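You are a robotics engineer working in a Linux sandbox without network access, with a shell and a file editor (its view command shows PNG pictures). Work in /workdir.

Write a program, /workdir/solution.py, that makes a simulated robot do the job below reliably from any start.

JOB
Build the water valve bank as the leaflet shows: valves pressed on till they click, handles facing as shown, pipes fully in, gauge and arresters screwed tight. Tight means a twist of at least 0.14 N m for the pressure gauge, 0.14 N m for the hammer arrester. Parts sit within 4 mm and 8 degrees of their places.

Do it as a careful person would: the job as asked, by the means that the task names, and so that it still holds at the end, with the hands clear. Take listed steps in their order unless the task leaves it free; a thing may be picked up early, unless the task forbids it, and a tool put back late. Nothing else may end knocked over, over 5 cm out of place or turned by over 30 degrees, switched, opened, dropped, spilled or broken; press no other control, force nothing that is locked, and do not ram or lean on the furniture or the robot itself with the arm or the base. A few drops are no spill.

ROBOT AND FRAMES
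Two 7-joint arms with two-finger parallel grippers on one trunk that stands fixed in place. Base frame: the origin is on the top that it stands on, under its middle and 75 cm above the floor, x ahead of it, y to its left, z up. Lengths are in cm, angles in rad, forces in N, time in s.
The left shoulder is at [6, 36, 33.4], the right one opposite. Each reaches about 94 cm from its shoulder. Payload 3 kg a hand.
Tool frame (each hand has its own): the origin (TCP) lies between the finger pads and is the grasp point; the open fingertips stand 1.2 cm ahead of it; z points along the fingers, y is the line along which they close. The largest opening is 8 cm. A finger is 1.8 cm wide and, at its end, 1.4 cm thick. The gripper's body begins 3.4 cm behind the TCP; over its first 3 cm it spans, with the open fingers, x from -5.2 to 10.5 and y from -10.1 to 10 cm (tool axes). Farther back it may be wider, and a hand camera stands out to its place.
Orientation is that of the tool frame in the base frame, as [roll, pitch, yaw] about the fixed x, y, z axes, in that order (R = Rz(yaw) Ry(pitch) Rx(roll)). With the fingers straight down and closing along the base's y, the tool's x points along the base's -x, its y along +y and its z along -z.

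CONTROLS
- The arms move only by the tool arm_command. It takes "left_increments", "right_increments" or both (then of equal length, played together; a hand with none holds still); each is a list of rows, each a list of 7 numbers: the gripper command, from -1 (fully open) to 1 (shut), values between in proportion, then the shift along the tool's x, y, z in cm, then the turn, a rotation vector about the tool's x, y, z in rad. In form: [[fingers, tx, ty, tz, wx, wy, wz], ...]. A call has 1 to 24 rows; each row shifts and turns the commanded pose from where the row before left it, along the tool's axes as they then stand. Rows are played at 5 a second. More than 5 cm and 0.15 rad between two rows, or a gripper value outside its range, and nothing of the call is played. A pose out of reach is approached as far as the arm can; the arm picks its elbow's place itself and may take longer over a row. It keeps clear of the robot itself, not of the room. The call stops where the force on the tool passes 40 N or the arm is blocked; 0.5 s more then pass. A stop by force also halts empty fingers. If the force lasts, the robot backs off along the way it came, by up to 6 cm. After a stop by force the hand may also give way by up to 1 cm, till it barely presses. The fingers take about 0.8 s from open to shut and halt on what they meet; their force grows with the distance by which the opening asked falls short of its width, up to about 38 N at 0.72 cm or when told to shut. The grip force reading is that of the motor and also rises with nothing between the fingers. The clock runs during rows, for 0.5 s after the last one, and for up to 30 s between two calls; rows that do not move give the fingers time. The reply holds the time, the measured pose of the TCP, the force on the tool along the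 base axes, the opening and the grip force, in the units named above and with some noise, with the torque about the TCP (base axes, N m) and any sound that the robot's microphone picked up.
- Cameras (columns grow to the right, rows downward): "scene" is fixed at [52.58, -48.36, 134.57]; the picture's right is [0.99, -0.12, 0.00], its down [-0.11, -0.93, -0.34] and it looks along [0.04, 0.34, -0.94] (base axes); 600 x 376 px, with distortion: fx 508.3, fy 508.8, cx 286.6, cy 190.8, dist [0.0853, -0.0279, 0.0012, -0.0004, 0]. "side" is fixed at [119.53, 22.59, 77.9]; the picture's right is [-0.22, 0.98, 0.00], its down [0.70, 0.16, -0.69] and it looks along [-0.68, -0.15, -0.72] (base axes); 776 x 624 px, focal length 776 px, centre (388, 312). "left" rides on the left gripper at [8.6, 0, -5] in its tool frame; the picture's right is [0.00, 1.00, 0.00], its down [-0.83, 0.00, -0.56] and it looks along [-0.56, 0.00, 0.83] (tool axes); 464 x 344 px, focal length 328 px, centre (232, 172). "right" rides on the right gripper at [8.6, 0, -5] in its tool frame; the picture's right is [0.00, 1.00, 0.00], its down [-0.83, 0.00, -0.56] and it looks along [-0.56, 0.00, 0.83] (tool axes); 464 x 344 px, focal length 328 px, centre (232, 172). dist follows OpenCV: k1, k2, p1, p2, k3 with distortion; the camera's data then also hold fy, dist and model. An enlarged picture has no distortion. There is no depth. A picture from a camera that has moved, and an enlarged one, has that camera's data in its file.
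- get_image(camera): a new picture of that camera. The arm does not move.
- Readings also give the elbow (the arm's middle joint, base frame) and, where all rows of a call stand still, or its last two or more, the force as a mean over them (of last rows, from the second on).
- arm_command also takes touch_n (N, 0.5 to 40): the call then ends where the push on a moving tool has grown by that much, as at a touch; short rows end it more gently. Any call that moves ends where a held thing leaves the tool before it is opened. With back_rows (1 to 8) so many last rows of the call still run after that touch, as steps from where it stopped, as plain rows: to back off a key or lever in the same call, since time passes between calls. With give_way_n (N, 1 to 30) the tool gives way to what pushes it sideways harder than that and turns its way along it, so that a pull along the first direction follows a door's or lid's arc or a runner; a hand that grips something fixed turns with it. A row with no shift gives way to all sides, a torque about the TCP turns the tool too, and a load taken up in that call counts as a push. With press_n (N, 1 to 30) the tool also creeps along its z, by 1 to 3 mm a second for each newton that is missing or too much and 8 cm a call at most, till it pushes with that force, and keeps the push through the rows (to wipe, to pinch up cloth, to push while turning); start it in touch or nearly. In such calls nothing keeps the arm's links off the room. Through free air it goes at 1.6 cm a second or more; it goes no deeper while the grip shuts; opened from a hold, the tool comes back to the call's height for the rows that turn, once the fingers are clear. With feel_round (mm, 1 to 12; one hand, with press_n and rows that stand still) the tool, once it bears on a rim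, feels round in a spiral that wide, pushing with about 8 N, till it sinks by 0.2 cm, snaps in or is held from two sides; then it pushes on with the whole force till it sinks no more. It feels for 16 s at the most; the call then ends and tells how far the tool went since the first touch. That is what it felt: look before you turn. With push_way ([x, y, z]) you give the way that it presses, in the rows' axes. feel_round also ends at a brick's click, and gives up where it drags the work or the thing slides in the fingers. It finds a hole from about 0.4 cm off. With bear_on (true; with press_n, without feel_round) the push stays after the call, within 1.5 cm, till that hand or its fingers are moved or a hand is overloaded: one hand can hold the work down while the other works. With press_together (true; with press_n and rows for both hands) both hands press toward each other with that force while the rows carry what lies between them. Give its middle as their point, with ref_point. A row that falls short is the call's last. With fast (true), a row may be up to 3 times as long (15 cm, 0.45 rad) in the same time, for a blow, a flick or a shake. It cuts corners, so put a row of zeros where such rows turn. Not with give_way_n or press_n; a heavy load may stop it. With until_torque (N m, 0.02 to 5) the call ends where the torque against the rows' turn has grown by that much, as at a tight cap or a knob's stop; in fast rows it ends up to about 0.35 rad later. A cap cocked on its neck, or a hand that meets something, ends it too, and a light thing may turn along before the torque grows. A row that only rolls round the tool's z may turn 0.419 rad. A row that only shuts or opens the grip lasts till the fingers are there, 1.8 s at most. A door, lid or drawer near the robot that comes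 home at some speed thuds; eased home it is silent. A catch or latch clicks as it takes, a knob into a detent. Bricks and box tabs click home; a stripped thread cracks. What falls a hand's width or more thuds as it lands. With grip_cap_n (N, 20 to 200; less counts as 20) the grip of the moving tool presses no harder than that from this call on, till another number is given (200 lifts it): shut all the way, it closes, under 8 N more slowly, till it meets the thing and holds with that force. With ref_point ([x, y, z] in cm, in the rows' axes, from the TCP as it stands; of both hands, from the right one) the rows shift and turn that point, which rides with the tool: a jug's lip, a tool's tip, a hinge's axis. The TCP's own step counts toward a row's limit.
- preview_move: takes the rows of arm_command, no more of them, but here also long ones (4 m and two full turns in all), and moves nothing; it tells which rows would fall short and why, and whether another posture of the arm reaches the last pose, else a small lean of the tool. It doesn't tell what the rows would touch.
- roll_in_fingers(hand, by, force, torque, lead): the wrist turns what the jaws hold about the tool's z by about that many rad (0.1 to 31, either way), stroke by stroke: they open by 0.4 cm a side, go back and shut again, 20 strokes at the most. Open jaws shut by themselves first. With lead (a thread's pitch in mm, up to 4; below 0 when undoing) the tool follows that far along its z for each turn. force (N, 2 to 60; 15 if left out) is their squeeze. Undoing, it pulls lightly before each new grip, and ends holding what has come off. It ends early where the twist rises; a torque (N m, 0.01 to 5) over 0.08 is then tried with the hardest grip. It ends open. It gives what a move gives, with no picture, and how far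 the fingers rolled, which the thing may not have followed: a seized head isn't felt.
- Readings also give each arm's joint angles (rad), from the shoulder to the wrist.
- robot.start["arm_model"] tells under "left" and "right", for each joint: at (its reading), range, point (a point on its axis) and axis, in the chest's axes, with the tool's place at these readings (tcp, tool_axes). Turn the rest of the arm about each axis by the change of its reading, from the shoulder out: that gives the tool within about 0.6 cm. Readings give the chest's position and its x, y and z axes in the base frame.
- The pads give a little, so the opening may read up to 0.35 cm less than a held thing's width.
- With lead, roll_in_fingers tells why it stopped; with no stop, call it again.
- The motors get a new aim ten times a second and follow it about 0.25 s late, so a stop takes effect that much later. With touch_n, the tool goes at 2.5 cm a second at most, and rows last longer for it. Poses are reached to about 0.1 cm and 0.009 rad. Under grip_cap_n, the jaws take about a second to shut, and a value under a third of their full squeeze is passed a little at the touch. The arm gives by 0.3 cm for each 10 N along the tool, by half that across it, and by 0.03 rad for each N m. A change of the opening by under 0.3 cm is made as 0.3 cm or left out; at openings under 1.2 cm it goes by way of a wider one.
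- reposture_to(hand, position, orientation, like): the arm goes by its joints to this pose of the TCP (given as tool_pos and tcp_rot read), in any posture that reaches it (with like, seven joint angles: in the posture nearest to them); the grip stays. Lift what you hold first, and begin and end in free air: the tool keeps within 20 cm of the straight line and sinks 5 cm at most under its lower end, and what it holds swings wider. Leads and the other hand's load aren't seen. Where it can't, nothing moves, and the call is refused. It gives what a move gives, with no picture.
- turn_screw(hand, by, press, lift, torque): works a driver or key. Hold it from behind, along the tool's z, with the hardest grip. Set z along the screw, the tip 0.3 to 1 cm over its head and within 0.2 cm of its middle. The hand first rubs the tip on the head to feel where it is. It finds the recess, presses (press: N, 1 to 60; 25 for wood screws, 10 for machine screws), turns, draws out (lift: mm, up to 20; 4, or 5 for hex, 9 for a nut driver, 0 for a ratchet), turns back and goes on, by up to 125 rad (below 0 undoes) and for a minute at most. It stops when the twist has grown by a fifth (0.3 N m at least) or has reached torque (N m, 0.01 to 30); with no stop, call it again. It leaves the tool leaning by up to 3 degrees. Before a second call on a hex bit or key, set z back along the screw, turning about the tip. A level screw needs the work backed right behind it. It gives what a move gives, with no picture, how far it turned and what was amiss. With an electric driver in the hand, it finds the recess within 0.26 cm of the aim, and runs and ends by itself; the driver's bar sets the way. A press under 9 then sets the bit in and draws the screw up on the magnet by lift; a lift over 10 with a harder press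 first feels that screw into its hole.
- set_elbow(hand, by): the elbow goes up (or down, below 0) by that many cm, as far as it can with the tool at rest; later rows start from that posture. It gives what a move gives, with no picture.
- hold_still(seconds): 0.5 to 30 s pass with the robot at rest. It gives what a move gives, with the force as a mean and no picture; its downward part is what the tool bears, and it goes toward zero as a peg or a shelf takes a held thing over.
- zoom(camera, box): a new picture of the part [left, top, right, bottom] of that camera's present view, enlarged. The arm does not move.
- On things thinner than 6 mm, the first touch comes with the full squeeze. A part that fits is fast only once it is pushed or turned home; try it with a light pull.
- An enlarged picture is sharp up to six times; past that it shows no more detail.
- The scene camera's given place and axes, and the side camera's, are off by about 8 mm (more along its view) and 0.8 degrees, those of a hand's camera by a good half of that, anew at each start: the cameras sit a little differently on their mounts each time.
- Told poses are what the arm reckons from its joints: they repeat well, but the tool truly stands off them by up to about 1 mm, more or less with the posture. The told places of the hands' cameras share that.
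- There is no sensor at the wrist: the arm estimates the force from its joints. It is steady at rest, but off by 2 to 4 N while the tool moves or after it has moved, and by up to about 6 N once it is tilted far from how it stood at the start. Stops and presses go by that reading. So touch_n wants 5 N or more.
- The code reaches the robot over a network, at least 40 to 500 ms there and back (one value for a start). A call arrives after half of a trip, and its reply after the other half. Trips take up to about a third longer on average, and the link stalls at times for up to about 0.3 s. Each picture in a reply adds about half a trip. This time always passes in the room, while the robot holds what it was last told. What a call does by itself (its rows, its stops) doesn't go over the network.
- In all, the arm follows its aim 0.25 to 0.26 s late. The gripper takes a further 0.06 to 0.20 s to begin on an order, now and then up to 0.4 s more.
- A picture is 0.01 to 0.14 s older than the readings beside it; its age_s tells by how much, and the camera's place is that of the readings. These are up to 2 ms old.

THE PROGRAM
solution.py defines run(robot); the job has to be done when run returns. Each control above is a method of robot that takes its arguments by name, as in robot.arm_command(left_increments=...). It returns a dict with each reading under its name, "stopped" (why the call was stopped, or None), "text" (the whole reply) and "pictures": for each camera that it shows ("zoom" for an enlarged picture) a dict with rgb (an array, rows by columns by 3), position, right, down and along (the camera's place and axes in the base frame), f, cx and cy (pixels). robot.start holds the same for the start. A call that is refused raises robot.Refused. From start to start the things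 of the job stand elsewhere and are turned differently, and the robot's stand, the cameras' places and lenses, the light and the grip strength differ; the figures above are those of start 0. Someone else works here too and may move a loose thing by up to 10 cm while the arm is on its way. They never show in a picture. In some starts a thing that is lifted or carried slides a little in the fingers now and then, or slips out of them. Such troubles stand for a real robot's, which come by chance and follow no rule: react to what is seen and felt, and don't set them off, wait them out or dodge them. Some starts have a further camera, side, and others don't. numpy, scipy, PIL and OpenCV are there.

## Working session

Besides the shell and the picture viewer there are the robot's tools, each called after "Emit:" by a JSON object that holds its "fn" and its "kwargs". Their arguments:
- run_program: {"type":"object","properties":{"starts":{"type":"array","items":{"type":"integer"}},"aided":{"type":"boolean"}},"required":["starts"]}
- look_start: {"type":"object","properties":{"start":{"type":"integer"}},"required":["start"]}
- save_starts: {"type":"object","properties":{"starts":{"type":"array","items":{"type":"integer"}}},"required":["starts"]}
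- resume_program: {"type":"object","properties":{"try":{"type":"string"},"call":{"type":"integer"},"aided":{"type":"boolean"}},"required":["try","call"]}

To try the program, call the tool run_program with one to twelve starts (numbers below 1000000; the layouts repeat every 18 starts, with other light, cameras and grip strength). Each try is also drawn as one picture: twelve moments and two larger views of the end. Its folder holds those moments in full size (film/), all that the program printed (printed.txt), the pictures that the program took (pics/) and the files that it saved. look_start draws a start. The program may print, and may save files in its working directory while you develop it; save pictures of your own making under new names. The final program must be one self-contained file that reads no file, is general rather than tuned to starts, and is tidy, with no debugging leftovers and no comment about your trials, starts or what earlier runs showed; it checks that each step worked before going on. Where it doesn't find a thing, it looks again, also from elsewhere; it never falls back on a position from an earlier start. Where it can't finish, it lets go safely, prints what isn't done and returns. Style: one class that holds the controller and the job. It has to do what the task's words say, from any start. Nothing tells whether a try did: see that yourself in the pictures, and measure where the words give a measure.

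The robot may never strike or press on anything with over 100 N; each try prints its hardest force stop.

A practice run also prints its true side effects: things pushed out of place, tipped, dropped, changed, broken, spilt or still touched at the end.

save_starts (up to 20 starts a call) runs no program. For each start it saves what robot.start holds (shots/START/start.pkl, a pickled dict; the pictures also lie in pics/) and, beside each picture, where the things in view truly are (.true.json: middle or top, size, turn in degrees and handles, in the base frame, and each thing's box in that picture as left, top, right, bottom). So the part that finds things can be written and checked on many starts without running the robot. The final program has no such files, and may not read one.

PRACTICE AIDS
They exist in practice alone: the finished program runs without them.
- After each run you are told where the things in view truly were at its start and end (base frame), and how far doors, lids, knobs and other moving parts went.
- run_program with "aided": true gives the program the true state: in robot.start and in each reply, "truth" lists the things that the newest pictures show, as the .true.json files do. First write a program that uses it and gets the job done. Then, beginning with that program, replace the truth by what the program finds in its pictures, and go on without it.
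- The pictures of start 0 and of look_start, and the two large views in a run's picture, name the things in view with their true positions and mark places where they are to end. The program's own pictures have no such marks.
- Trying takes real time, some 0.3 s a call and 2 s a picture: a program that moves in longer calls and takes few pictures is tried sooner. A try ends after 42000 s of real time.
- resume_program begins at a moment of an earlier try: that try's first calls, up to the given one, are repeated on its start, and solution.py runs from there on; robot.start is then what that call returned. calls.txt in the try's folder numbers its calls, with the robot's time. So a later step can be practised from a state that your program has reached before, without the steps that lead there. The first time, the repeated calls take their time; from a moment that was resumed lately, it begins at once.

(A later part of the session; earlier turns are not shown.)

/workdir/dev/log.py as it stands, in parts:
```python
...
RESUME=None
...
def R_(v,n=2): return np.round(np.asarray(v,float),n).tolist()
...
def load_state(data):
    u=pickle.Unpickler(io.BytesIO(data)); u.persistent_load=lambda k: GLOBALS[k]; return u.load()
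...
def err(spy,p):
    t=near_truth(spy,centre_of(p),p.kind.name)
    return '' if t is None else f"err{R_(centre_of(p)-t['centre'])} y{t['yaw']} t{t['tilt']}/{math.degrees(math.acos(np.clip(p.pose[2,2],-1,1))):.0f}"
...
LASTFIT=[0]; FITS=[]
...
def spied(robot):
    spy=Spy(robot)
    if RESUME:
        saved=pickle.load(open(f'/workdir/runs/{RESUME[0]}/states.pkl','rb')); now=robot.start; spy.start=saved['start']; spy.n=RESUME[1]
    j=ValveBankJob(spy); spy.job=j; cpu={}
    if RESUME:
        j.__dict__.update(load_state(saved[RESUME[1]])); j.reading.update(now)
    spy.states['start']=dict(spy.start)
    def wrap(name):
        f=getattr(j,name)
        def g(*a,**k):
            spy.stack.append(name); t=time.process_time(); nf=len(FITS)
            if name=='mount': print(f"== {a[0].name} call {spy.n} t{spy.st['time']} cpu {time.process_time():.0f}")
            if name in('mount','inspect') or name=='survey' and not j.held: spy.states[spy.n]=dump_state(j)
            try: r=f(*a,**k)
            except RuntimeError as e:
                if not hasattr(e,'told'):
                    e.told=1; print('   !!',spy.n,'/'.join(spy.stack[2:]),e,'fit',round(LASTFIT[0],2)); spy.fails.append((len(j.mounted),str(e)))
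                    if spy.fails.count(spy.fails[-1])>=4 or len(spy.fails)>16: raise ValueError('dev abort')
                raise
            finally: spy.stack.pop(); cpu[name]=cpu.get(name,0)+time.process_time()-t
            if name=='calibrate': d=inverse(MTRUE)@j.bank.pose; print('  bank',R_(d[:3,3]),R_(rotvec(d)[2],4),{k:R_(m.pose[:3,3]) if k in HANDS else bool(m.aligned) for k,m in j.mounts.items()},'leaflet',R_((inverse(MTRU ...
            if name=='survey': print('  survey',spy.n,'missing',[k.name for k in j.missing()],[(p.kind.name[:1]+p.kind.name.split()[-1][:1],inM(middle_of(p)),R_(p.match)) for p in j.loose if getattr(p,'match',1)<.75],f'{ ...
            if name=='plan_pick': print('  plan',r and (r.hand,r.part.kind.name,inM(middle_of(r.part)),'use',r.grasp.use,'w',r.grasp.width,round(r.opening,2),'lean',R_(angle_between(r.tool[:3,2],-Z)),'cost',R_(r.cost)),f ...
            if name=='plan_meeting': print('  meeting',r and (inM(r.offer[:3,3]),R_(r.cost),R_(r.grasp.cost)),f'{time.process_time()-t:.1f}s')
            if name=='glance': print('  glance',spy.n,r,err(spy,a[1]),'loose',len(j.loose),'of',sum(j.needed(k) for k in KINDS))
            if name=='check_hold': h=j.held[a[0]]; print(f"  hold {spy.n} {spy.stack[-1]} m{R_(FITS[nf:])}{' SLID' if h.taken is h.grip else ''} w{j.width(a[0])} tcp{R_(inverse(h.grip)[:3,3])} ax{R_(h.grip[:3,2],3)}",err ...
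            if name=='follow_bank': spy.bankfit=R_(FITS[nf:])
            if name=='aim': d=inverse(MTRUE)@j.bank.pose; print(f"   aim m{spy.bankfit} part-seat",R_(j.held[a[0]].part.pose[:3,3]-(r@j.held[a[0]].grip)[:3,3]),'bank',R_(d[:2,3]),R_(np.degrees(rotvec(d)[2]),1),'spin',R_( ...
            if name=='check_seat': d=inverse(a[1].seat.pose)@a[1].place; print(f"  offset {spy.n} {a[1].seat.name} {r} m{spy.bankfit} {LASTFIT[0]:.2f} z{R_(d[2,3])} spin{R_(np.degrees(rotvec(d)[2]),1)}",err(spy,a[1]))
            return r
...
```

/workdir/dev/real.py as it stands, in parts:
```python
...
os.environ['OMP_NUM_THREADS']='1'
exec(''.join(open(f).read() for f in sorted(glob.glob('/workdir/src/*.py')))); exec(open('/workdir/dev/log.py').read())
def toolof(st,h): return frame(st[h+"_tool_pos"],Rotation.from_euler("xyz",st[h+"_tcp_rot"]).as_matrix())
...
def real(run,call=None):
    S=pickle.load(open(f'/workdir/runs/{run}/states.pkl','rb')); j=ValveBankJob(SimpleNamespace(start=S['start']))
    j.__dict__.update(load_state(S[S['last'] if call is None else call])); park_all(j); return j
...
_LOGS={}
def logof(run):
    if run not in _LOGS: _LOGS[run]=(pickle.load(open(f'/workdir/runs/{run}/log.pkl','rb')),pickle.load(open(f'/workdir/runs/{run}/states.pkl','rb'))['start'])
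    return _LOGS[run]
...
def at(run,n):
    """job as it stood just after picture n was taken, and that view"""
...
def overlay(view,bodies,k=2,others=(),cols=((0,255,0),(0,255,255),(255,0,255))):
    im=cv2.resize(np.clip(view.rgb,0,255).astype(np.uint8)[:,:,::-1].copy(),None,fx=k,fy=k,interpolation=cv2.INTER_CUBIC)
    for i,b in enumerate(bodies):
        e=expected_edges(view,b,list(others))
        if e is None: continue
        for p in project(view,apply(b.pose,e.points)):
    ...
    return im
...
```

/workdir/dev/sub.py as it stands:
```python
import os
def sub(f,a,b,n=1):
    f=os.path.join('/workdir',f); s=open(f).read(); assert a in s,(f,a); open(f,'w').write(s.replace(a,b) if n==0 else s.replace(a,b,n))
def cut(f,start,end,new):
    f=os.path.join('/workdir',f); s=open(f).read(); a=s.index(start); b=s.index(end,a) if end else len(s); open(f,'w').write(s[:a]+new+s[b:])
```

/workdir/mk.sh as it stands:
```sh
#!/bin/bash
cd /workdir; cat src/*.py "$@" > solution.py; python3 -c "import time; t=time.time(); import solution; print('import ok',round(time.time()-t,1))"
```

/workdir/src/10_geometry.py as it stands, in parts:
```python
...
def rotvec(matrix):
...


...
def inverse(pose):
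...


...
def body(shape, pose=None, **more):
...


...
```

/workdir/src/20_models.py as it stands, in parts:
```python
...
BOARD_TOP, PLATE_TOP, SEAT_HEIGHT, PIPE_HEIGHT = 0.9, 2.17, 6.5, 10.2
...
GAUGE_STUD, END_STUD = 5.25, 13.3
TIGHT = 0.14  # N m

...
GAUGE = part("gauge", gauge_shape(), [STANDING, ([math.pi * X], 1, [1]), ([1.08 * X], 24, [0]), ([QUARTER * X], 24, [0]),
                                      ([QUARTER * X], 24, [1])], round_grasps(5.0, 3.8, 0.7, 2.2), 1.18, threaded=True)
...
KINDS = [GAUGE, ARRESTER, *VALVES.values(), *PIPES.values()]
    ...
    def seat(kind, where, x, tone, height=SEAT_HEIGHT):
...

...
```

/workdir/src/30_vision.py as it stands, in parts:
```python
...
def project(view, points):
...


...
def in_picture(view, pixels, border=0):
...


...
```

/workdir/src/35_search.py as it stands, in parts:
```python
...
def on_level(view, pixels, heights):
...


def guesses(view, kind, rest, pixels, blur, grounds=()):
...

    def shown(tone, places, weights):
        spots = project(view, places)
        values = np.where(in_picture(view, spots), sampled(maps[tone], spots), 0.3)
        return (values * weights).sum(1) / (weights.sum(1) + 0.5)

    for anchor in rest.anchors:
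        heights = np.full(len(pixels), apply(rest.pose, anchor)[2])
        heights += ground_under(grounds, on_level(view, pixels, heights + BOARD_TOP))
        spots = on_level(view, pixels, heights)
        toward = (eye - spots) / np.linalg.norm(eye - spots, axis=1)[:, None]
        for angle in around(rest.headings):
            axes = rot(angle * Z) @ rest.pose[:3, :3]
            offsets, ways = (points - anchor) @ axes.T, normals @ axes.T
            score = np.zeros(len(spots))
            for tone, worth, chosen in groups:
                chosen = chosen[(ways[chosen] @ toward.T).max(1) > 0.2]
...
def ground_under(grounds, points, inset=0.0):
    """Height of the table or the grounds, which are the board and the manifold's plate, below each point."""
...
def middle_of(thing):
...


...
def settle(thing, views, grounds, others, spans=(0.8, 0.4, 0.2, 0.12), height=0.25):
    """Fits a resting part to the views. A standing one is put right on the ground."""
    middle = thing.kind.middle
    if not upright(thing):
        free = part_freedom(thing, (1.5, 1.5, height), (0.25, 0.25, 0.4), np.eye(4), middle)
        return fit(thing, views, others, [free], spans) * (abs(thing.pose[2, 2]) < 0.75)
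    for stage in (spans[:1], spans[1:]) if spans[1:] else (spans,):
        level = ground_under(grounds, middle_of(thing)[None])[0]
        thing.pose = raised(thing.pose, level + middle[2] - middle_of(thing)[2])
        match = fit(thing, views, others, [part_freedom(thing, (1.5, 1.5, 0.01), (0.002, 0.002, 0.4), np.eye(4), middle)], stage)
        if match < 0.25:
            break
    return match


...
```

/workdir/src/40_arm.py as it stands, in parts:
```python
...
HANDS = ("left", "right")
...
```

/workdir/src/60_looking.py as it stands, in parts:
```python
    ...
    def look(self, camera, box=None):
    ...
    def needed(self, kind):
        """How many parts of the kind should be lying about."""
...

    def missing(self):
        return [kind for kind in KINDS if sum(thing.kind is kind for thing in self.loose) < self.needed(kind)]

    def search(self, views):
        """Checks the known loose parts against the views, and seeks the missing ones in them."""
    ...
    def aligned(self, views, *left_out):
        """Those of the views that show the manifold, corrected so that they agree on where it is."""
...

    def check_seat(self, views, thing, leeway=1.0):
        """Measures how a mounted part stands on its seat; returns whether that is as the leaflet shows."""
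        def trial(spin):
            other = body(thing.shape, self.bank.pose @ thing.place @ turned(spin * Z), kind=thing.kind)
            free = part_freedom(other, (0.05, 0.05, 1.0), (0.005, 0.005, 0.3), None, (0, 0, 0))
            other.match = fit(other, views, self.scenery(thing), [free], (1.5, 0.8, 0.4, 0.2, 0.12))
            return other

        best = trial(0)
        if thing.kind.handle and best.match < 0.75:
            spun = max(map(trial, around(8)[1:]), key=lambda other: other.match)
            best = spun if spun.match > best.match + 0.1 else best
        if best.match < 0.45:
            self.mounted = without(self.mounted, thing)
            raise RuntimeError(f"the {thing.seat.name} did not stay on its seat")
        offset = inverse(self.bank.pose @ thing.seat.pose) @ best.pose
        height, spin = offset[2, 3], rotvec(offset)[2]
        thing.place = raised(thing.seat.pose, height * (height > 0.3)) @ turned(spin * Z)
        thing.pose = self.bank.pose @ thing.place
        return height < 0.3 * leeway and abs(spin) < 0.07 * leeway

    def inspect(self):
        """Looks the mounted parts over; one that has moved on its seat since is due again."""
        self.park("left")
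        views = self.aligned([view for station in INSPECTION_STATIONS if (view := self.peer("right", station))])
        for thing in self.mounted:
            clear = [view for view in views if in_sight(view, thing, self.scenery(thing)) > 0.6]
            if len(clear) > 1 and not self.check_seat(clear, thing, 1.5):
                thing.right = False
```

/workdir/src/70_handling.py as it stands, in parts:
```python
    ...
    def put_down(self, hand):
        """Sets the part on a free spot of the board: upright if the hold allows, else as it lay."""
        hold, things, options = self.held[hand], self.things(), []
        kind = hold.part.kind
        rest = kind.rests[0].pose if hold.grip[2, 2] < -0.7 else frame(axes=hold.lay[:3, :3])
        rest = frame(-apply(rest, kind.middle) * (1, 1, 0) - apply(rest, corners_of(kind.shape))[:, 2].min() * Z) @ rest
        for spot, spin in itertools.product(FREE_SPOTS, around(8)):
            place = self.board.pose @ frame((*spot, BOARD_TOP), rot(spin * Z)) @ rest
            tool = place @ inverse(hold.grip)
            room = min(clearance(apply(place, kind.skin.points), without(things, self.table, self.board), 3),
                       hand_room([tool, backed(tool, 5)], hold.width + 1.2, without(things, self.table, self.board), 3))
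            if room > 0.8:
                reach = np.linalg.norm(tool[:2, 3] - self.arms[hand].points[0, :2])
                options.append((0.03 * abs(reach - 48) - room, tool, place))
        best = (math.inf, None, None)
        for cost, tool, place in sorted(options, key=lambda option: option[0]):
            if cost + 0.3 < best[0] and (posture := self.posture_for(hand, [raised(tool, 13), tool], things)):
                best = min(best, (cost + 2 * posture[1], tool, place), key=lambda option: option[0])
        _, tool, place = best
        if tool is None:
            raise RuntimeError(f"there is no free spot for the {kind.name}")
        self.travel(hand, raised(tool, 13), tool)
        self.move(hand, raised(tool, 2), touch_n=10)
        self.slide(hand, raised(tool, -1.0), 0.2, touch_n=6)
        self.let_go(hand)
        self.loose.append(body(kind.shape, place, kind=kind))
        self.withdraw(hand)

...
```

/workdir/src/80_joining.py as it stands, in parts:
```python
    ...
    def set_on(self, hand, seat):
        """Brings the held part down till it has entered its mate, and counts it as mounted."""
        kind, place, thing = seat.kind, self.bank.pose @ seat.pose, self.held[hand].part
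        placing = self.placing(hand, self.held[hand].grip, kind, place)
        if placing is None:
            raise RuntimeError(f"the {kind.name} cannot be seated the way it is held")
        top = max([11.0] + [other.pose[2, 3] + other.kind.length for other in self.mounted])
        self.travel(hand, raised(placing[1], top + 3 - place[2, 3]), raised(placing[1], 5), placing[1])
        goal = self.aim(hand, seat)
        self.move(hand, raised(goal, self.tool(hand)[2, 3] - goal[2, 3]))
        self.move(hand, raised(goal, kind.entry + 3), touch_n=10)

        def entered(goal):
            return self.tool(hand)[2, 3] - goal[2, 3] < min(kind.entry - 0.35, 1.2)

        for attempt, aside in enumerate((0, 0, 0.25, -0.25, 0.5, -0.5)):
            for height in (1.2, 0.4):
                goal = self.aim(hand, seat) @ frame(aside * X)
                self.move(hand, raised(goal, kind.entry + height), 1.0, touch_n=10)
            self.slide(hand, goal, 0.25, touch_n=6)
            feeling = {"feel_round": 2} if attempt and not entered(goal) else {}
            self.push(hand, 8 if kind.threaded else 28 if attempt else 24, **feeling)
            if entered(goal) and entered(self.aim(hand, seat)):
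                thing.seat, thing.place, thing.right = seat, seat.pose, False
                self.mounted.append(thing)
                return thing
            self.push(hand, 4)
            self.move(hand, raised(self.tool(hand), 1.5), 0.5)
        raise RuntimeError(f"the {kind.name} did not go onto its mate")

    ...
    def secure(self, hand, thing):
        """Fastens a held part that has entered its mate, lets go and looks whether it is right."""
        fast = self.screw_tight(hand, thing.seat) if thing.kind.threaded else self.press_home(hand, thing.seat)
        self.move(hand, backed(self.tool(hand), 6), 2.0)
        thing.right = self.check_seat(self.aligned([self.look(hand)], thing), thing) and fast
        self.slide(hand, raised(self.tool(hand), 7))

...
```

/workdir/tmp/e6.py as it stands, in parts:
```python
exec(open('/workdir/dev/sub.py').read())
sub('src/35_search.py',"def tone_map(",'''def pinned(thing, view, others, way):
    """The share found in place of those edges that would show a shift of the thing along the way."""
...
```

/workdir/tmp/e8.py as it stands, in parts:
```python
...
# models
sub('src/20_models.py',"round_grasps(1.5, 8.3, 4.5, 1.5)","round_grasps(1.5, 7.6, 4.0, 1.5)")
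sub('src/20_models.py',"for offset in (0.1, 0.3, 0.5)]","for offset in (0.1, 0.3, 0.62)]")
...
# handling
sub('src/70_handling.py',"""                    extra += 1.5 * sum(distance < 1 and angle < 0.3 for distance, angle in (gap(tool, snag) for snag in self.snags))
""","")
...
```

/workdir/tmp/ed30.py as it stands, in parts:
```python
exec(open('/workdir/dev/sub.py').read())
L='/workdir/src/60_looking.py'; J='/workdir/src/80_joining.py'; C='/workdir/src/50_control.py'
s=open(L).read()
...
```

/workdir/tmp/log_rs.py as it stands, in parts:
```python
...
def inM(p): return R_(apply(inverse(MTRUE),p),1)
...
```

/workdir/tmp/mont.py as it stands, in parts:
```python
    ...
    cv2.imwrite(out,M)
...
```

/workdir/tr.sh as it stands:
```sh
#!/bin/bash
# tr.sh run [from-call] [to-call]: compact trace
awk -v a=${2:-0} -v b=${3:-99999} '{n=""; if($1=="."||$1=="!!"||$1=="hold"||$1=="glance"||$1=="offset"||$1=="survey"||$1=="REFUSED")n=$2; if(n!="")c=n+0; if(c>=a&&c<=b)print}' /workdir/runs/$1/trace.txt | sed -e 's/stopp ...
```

View /workdir/tmp/a.png

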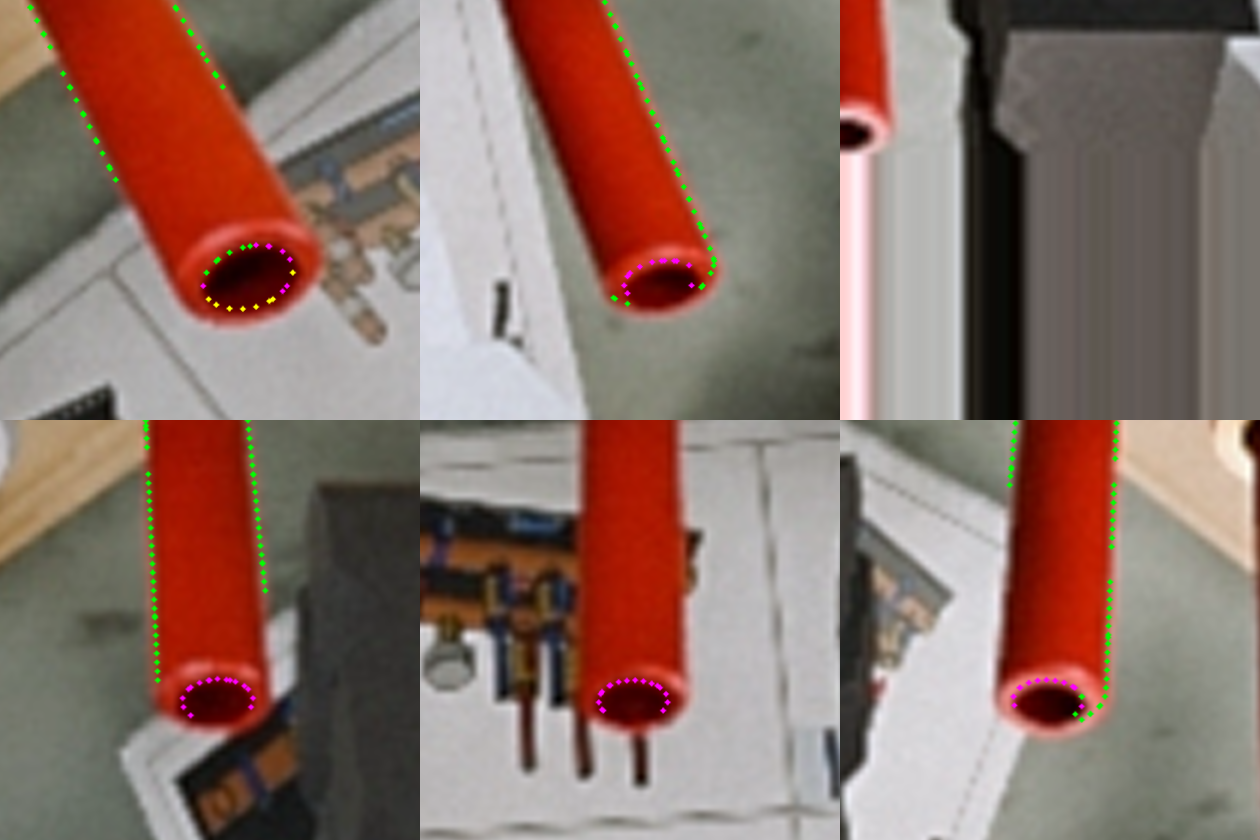

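```bash
cd /workdir && python3 - <<'EOF'
exec(open('/workdir/dev/sub.py').read())
L='src/60_looking.py'; J='src/80_joining.py'
sub(L,'''    def check_seat(self, views, thing, leeway=1.0):
        """Measures how a mounted part stands on its seat; returns whether that is as the leaflet shows."""''','''    def check_seat(self, views, thing):
        """Measures how far a mounted part stands above its place, and how far it is turned from it."""''')
sub(L,'''        return height < 0.3 * leeway and abs(spin) < 0.07 * leeway
''','''        return height, abs(spin)
''')
sub(L,'''            if len(clear) > 1 and not self.check_seat(clear, thing, 1.5):
                thing.right = False
''','''            if len(clear) > 1 and thing.doubts < 2:
                height, spin = self.check_seat(clear, thing)
                if height > (0.4 if thing.kind.handle else 1.0) or spin > 0.105:
                    thing.right, thing.doubts = False, thing.doubts + 1
''')
sub(J,'''        thing.right = self.check_seat(self.aligned([self.look(hand)], thing), thing) and fast
''','''        height, spin = self.check_seat(self.aligned([self.look(hand)], thing), thing)
        thing.right = fast and height < 0.3 and spin < 0.07
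''')
sub(J,"thing.seat, thing.place, thing.right = seat, seat.pose, False","thing.seat, thing.place, thing.right, thing.doubts = seat, seat.pose, False, 0")
sub('dev/log.py','''            if name=='check_seat': d=inverse(a[1].seat.pose)@a[1].place; print(f"  offset {spy.n} {a[1].seat.name} {r} m{spy.bankfit} {LASTFIT[0]:.2f} z{R_(d[2,3])} spin{R_(np.degrees(rotvec(d)[2]),1)}",err(spy,a[1]))''',
'''            if name=='check_seat' and spy.stack[-1]!='inspect': d=inverse(a[1].seat.pose)@a[1].place; print(f"  offset {spy.n} {a[1].seat.name} m{spy.bankfit} {LASTFIT[0]:.2f} z{r[0]:.2f} spin{R_(np.degrees(rotvec(d)[2]),1)}",err(spy,a[1]))
            if name=='check_seat' and spy.stack[-1]=='inspect': spy.seen=getattr(spy,'seen',[])+[f"{a[1].kind.name[0]}{a[1].kind.name.split()[-1][0]}{LASTFIT[0]:.2f}/{r[0]:.1f}/{math.degrees(r[1]):.0f}"]
            if name=='inspect': print('  inspect',spy.n,' '.join(getattr(spy,'seen',[])),'DUE' if not all(t.right for t in j.mounted) else ''); spy.seen=[]''')
sub('dev/log.py',"j.__dict__.update(load_state(saved[RESUME[1]])); j.reading.update(now)","j.__dict__.update(load_state(saved[RESUME[1]])); j.reading.update(now); [t.__dict__.setdefault('doubts',0) for t in j.mounted]")
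EOF
cat tmp/s1.py; grep -E "survey|!!|plan " runs/024_start203/trace.txt | head -12 | cut -c1-250
```

```text
exec(open('/workdir/dev/real.py').read())
# replay of calibration and the first survey round on logged pictures
exec(sys.argv[2] if len(sys.argv)>2 else '')
E=[]; B=[]
for run in eval(sys.argv[1]):
    L,_=logof(run); T=[]
    first=[e for e in L if e['step']==0 and not e['held'] and e['tag'].startswith('survey')]
    first=[e for e in first if not e['loose']]
    for e in first:
        for t in e['truth'] or []:
            if not any(u['name']==t['name'] and np.linalg.norm(np.subtract(u['centre'],t['centre']))<1 for u in T): T.append(t)
    V=[at(run,e['n'])[1] for e in first]; j,_=at(run,first[-1]['n']); V=[v for v,e in zip(V,first) if e['cam'] in HANDS][::-1]+[v for v,e in zip(V,first) if e['cam'] not in HANDS]
    t0=time.time(); j.search(V); bad=[]
    for p in j.loose:
        t=near_truth(SimpleNamespace(truth=T),centre_of(p),p.kind.name)
        if t is None: continue
        d=centre_of(p)-t['centre']
        if p.kind is ARRESTER and np.abs(d).max()>3: continue
        if p.kind.handle: E.append([*d,p.match])
        if np.abs(d).max()>.4 or p.match<.68: bad.append((p.kind.name,inM(middle_of(p)),R_(d),R_(p.match)))
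    print(run[9:],[k.name for k in j.missing()],bad,round(time.time()-t0),flush=True); _LOGS.clear()
E=np.array(E); print(E.mean(0),E.std(0))
  survey 66 missing [] [('gg', [-5.8, 28.3, 4.3], 0.64)] 76s
  plan None 5.5s
  plan None 0.0s
   !! 66 fetch no gauge could be taken fit 0.64
  survey 88 missing [] [('aa', [28.0, 3.6, 5.7], 0.75), ('gg', [-5.8, 28.3, 4.2], 0.66)] 11s
  plan None 6.0s
  plan None 0.0s
   !! 88 fetch no gauge could be taken fit 0.66
  survey 110 missing [] [('aa', [22.2, 3.7, 5.7], 0.74), ('aa', [28.0, 3.6, 5.7], 0.74), ('gg', [-5.8, 28.3, 4.2], 0.67)] 10s
  plan None 5.6s
  plan None 0.0s
   !! 110 fetch no gauge could be taken fit 0.67
```

```bash
cd /workdir && cat > tmp/i5.py <<'EOF'
exec(open('/workdir/dev/real.py').read())
run='024_start203'; L,_=logof(run)
first=[e for e in L if e['tag'].startswith('survey') and e['n']<=66]; print([(e['n'],e['cam']) for e in first])
g=[t for e in first for t in e['truth'] or [] if 'gauge' in t['name']][0]; print(g,inM(g['centre']))
ims=[]
for e in first:
    j,v=at(run,e['n']); c=project(v,np.array(g['centre'],float))
    if in_picture(v,c,10):
        im=overlay(v,[j.board],k=3); ims.append(cv2.getRectSubPix(im,(480,480),(float(c[0]*3),float(c[1]*3))))
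print(len(ims)); cv2.imwrite('/workdir/tmp/a.png',np.hstack(ims[:4]))
EOF
python3 tmp/i5.py
```

```text
[(45, 'scene'), (46, 'scene'), (47, 'scene'), (48, 'scene'), (49, 'side'), (50, 'side'), (51, 'side'), (53, 'right'), (55, 'right'), (58, 'left'), (60, 'left'), (62, 'left'), (64, 'left')]
{'name': 'pressure gauge', 'centre': [73.4, 39.6, 3.3], 'size': [5.0, 5.0, 4.8], 'yaw': -38.0, 'tilt': 0, 'foot_top_z': [0.9, 5.7]} [39.9, 8.6, 3.3]
4
```

View /workdir/tmp/a.png

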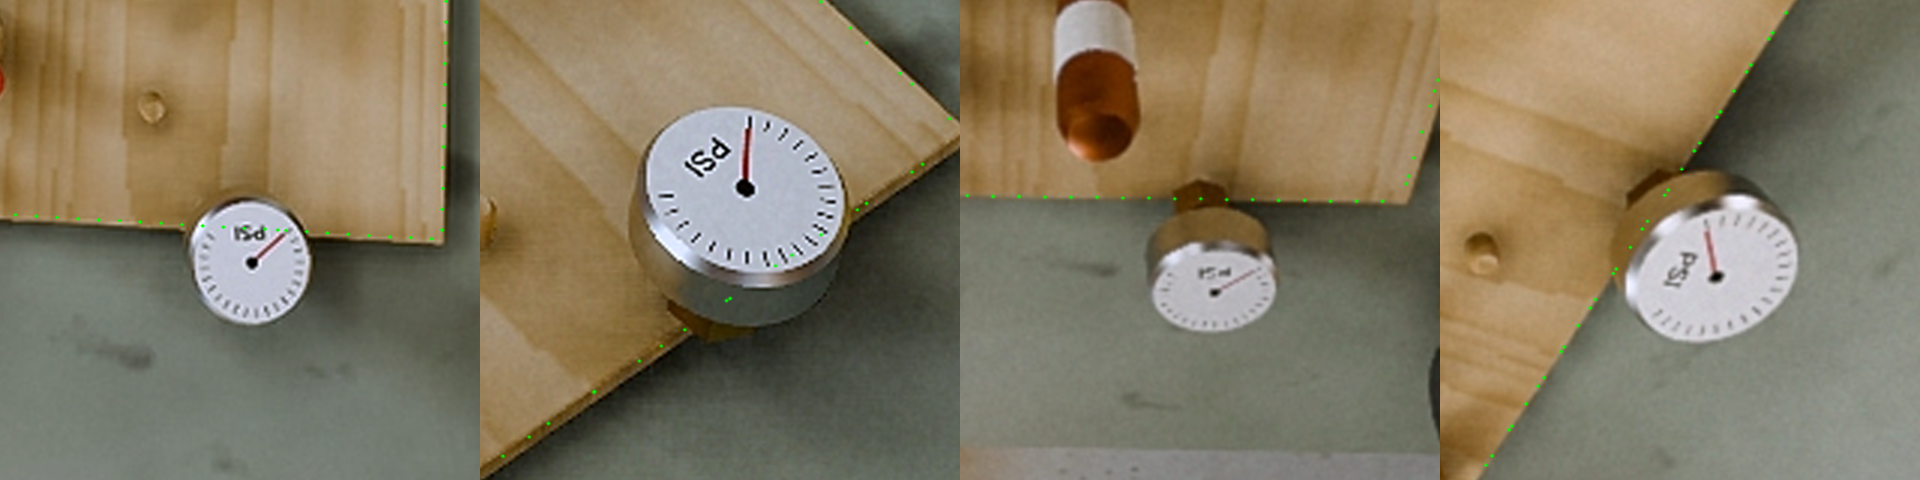

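```bash
cd /workdir && python3 - <<'EOF'
exec(open('/workdir/dev/sub.py').read())
S='src/35_search.py'; L='src/60_looking.py'
sub(S,"heights += ground_under(grounds, on_level(view, pixels, heights + BOARD_TOP))","heights += ground_under(grounds, on_level(view, pixels, heights + BOARD_TOP), -FOOT)")
sub(S,"level = ground_under(grounds, middle_of(thing)[None])[0]","level = ground_under(grounds, middle_of(thing)[None], -FOOT)[0]")
sub('src/20_models.py',"TIGHT = 0.14  # N m","FOOT = 0.6  # a standing part whose middle is this near to the board cannot be beside it\nTIGHT = 0.14  # N m")
sub(L,"""        return [kind for kind in KINDS if sum(thing.kind is kind for thing in self.loose) < self.needed(kind)]""",
"""        sure = [thing.kind for thing in self.loose if thing.match > 0.7]
        return [kind for kind in KINDS if sum(other is kind for other in sure) < self.needed(kind)]""")
sub('src/70_handling.py',"self.loose.append(body(kind.shape, place, kind=kind))","self.loose.append(body(kind.shape, place, kind=kind, match=1.0))")
EOF
cat > tmp/s2.py <<'EOF'
exec(open('/workdir/dev/real.py').read())
for run in sys.argv[1:]:
    L,_=logof(run); first=[e for e in L if e['step']==0 and not e['held'] and e['tag'].startswith('survey') and not e['loose']]
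    V=[at(run,e['n'])[1] for e in first]; j,_=at(run,first[-1]['n']); V=[v for v,e in zip(V,first) if e['cam'] in HANDS][::-1]+[v for v,e in zip(V,first) if e['cam'] not in HANDS]
    t0=time.time(); j.search(V)
    print(run,[k.name for k in j.missing()],len(j.loose),[(p.kind.name,inM(middle_of(p)),R_(p.match)) for p in j.loose if p.match<.78 or p.kind is GAUGE],round(time.time()-t0),flush=True); _LOGS.clear()
EOF
(python3 tmp/s2.py 024_start203 024_start199 024_start201 > tmp/o1.txt &  python3 tmp/s2.py 024_start205 024_start208 024_start211 > tmp/o2.txt; wait); cat tmp/o1.txt tmp/o2.txt
```

```text
024_start203 [] 17 [('gauge', [40.1, 8.7, 3.3], 0.82), ('arrester', [28.0, 3.6, 5.7], 0.77)] 35
024_start199 [] 17 [('gauge', [39.1, 0.9, 3.3], 0.87)] 35
024_start201 [] 17 [('gauge', [38.8, 9.2, 3.3], 0.8)] 45
024_start205 ['blue valve'] 17 [('gauge', [27.6, 13.0, 3.3], 0.76), ('blue valve', [-28.8, -11.7, 2.3], 0.61)] 51
024_start208 [] 17 [('gauge', [36.2, 13.8, 3.3], 0.8)] 36
024_start211 ['gauge'] 17 [('red pipe', [32.6, -2.8, 5.9], 0.77), ('red pipe', [22.5, -2.8, 5.9], 0.76), ('blue valve', [-31.9, 7.9, 2.3], 0.74), ('red valve', [-26.1, 9.3, 3.9], 0.73), ('blue valve', [-36.5, -11.3, 2.3], 0.73), ('gauge', [38.4, 11.9, 3.3], 0.69)] 147
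```

```bash
cd /workdir && W=200 ./tr.sh 024_start199 60 100 | head -30; ./mk.sh dev/log.py
```

```text
  survey 66 missing [] [] 36s
== gauge on the HOT bar call 66 t106.5 cpu 51
  plan (left,gauge,[39.1,0.9,3.3],use,0,w,5.0,np.float64(6.6),lean,0.0,cost,0.05) 0.8s
  glance 69 True err[-0.1,0.17,0.04] y-165.0 t0/0 loose 17 of 17
  glance 71 True err[-0.12,0.14,0.04] y-165.0 t0/0 loose 17 of 17
   !! 75 fetch/pick the left hand missed the gauge fit 0.18
gauge on the HOT bar: the left hand missed the gauge
import ok 1.4
```

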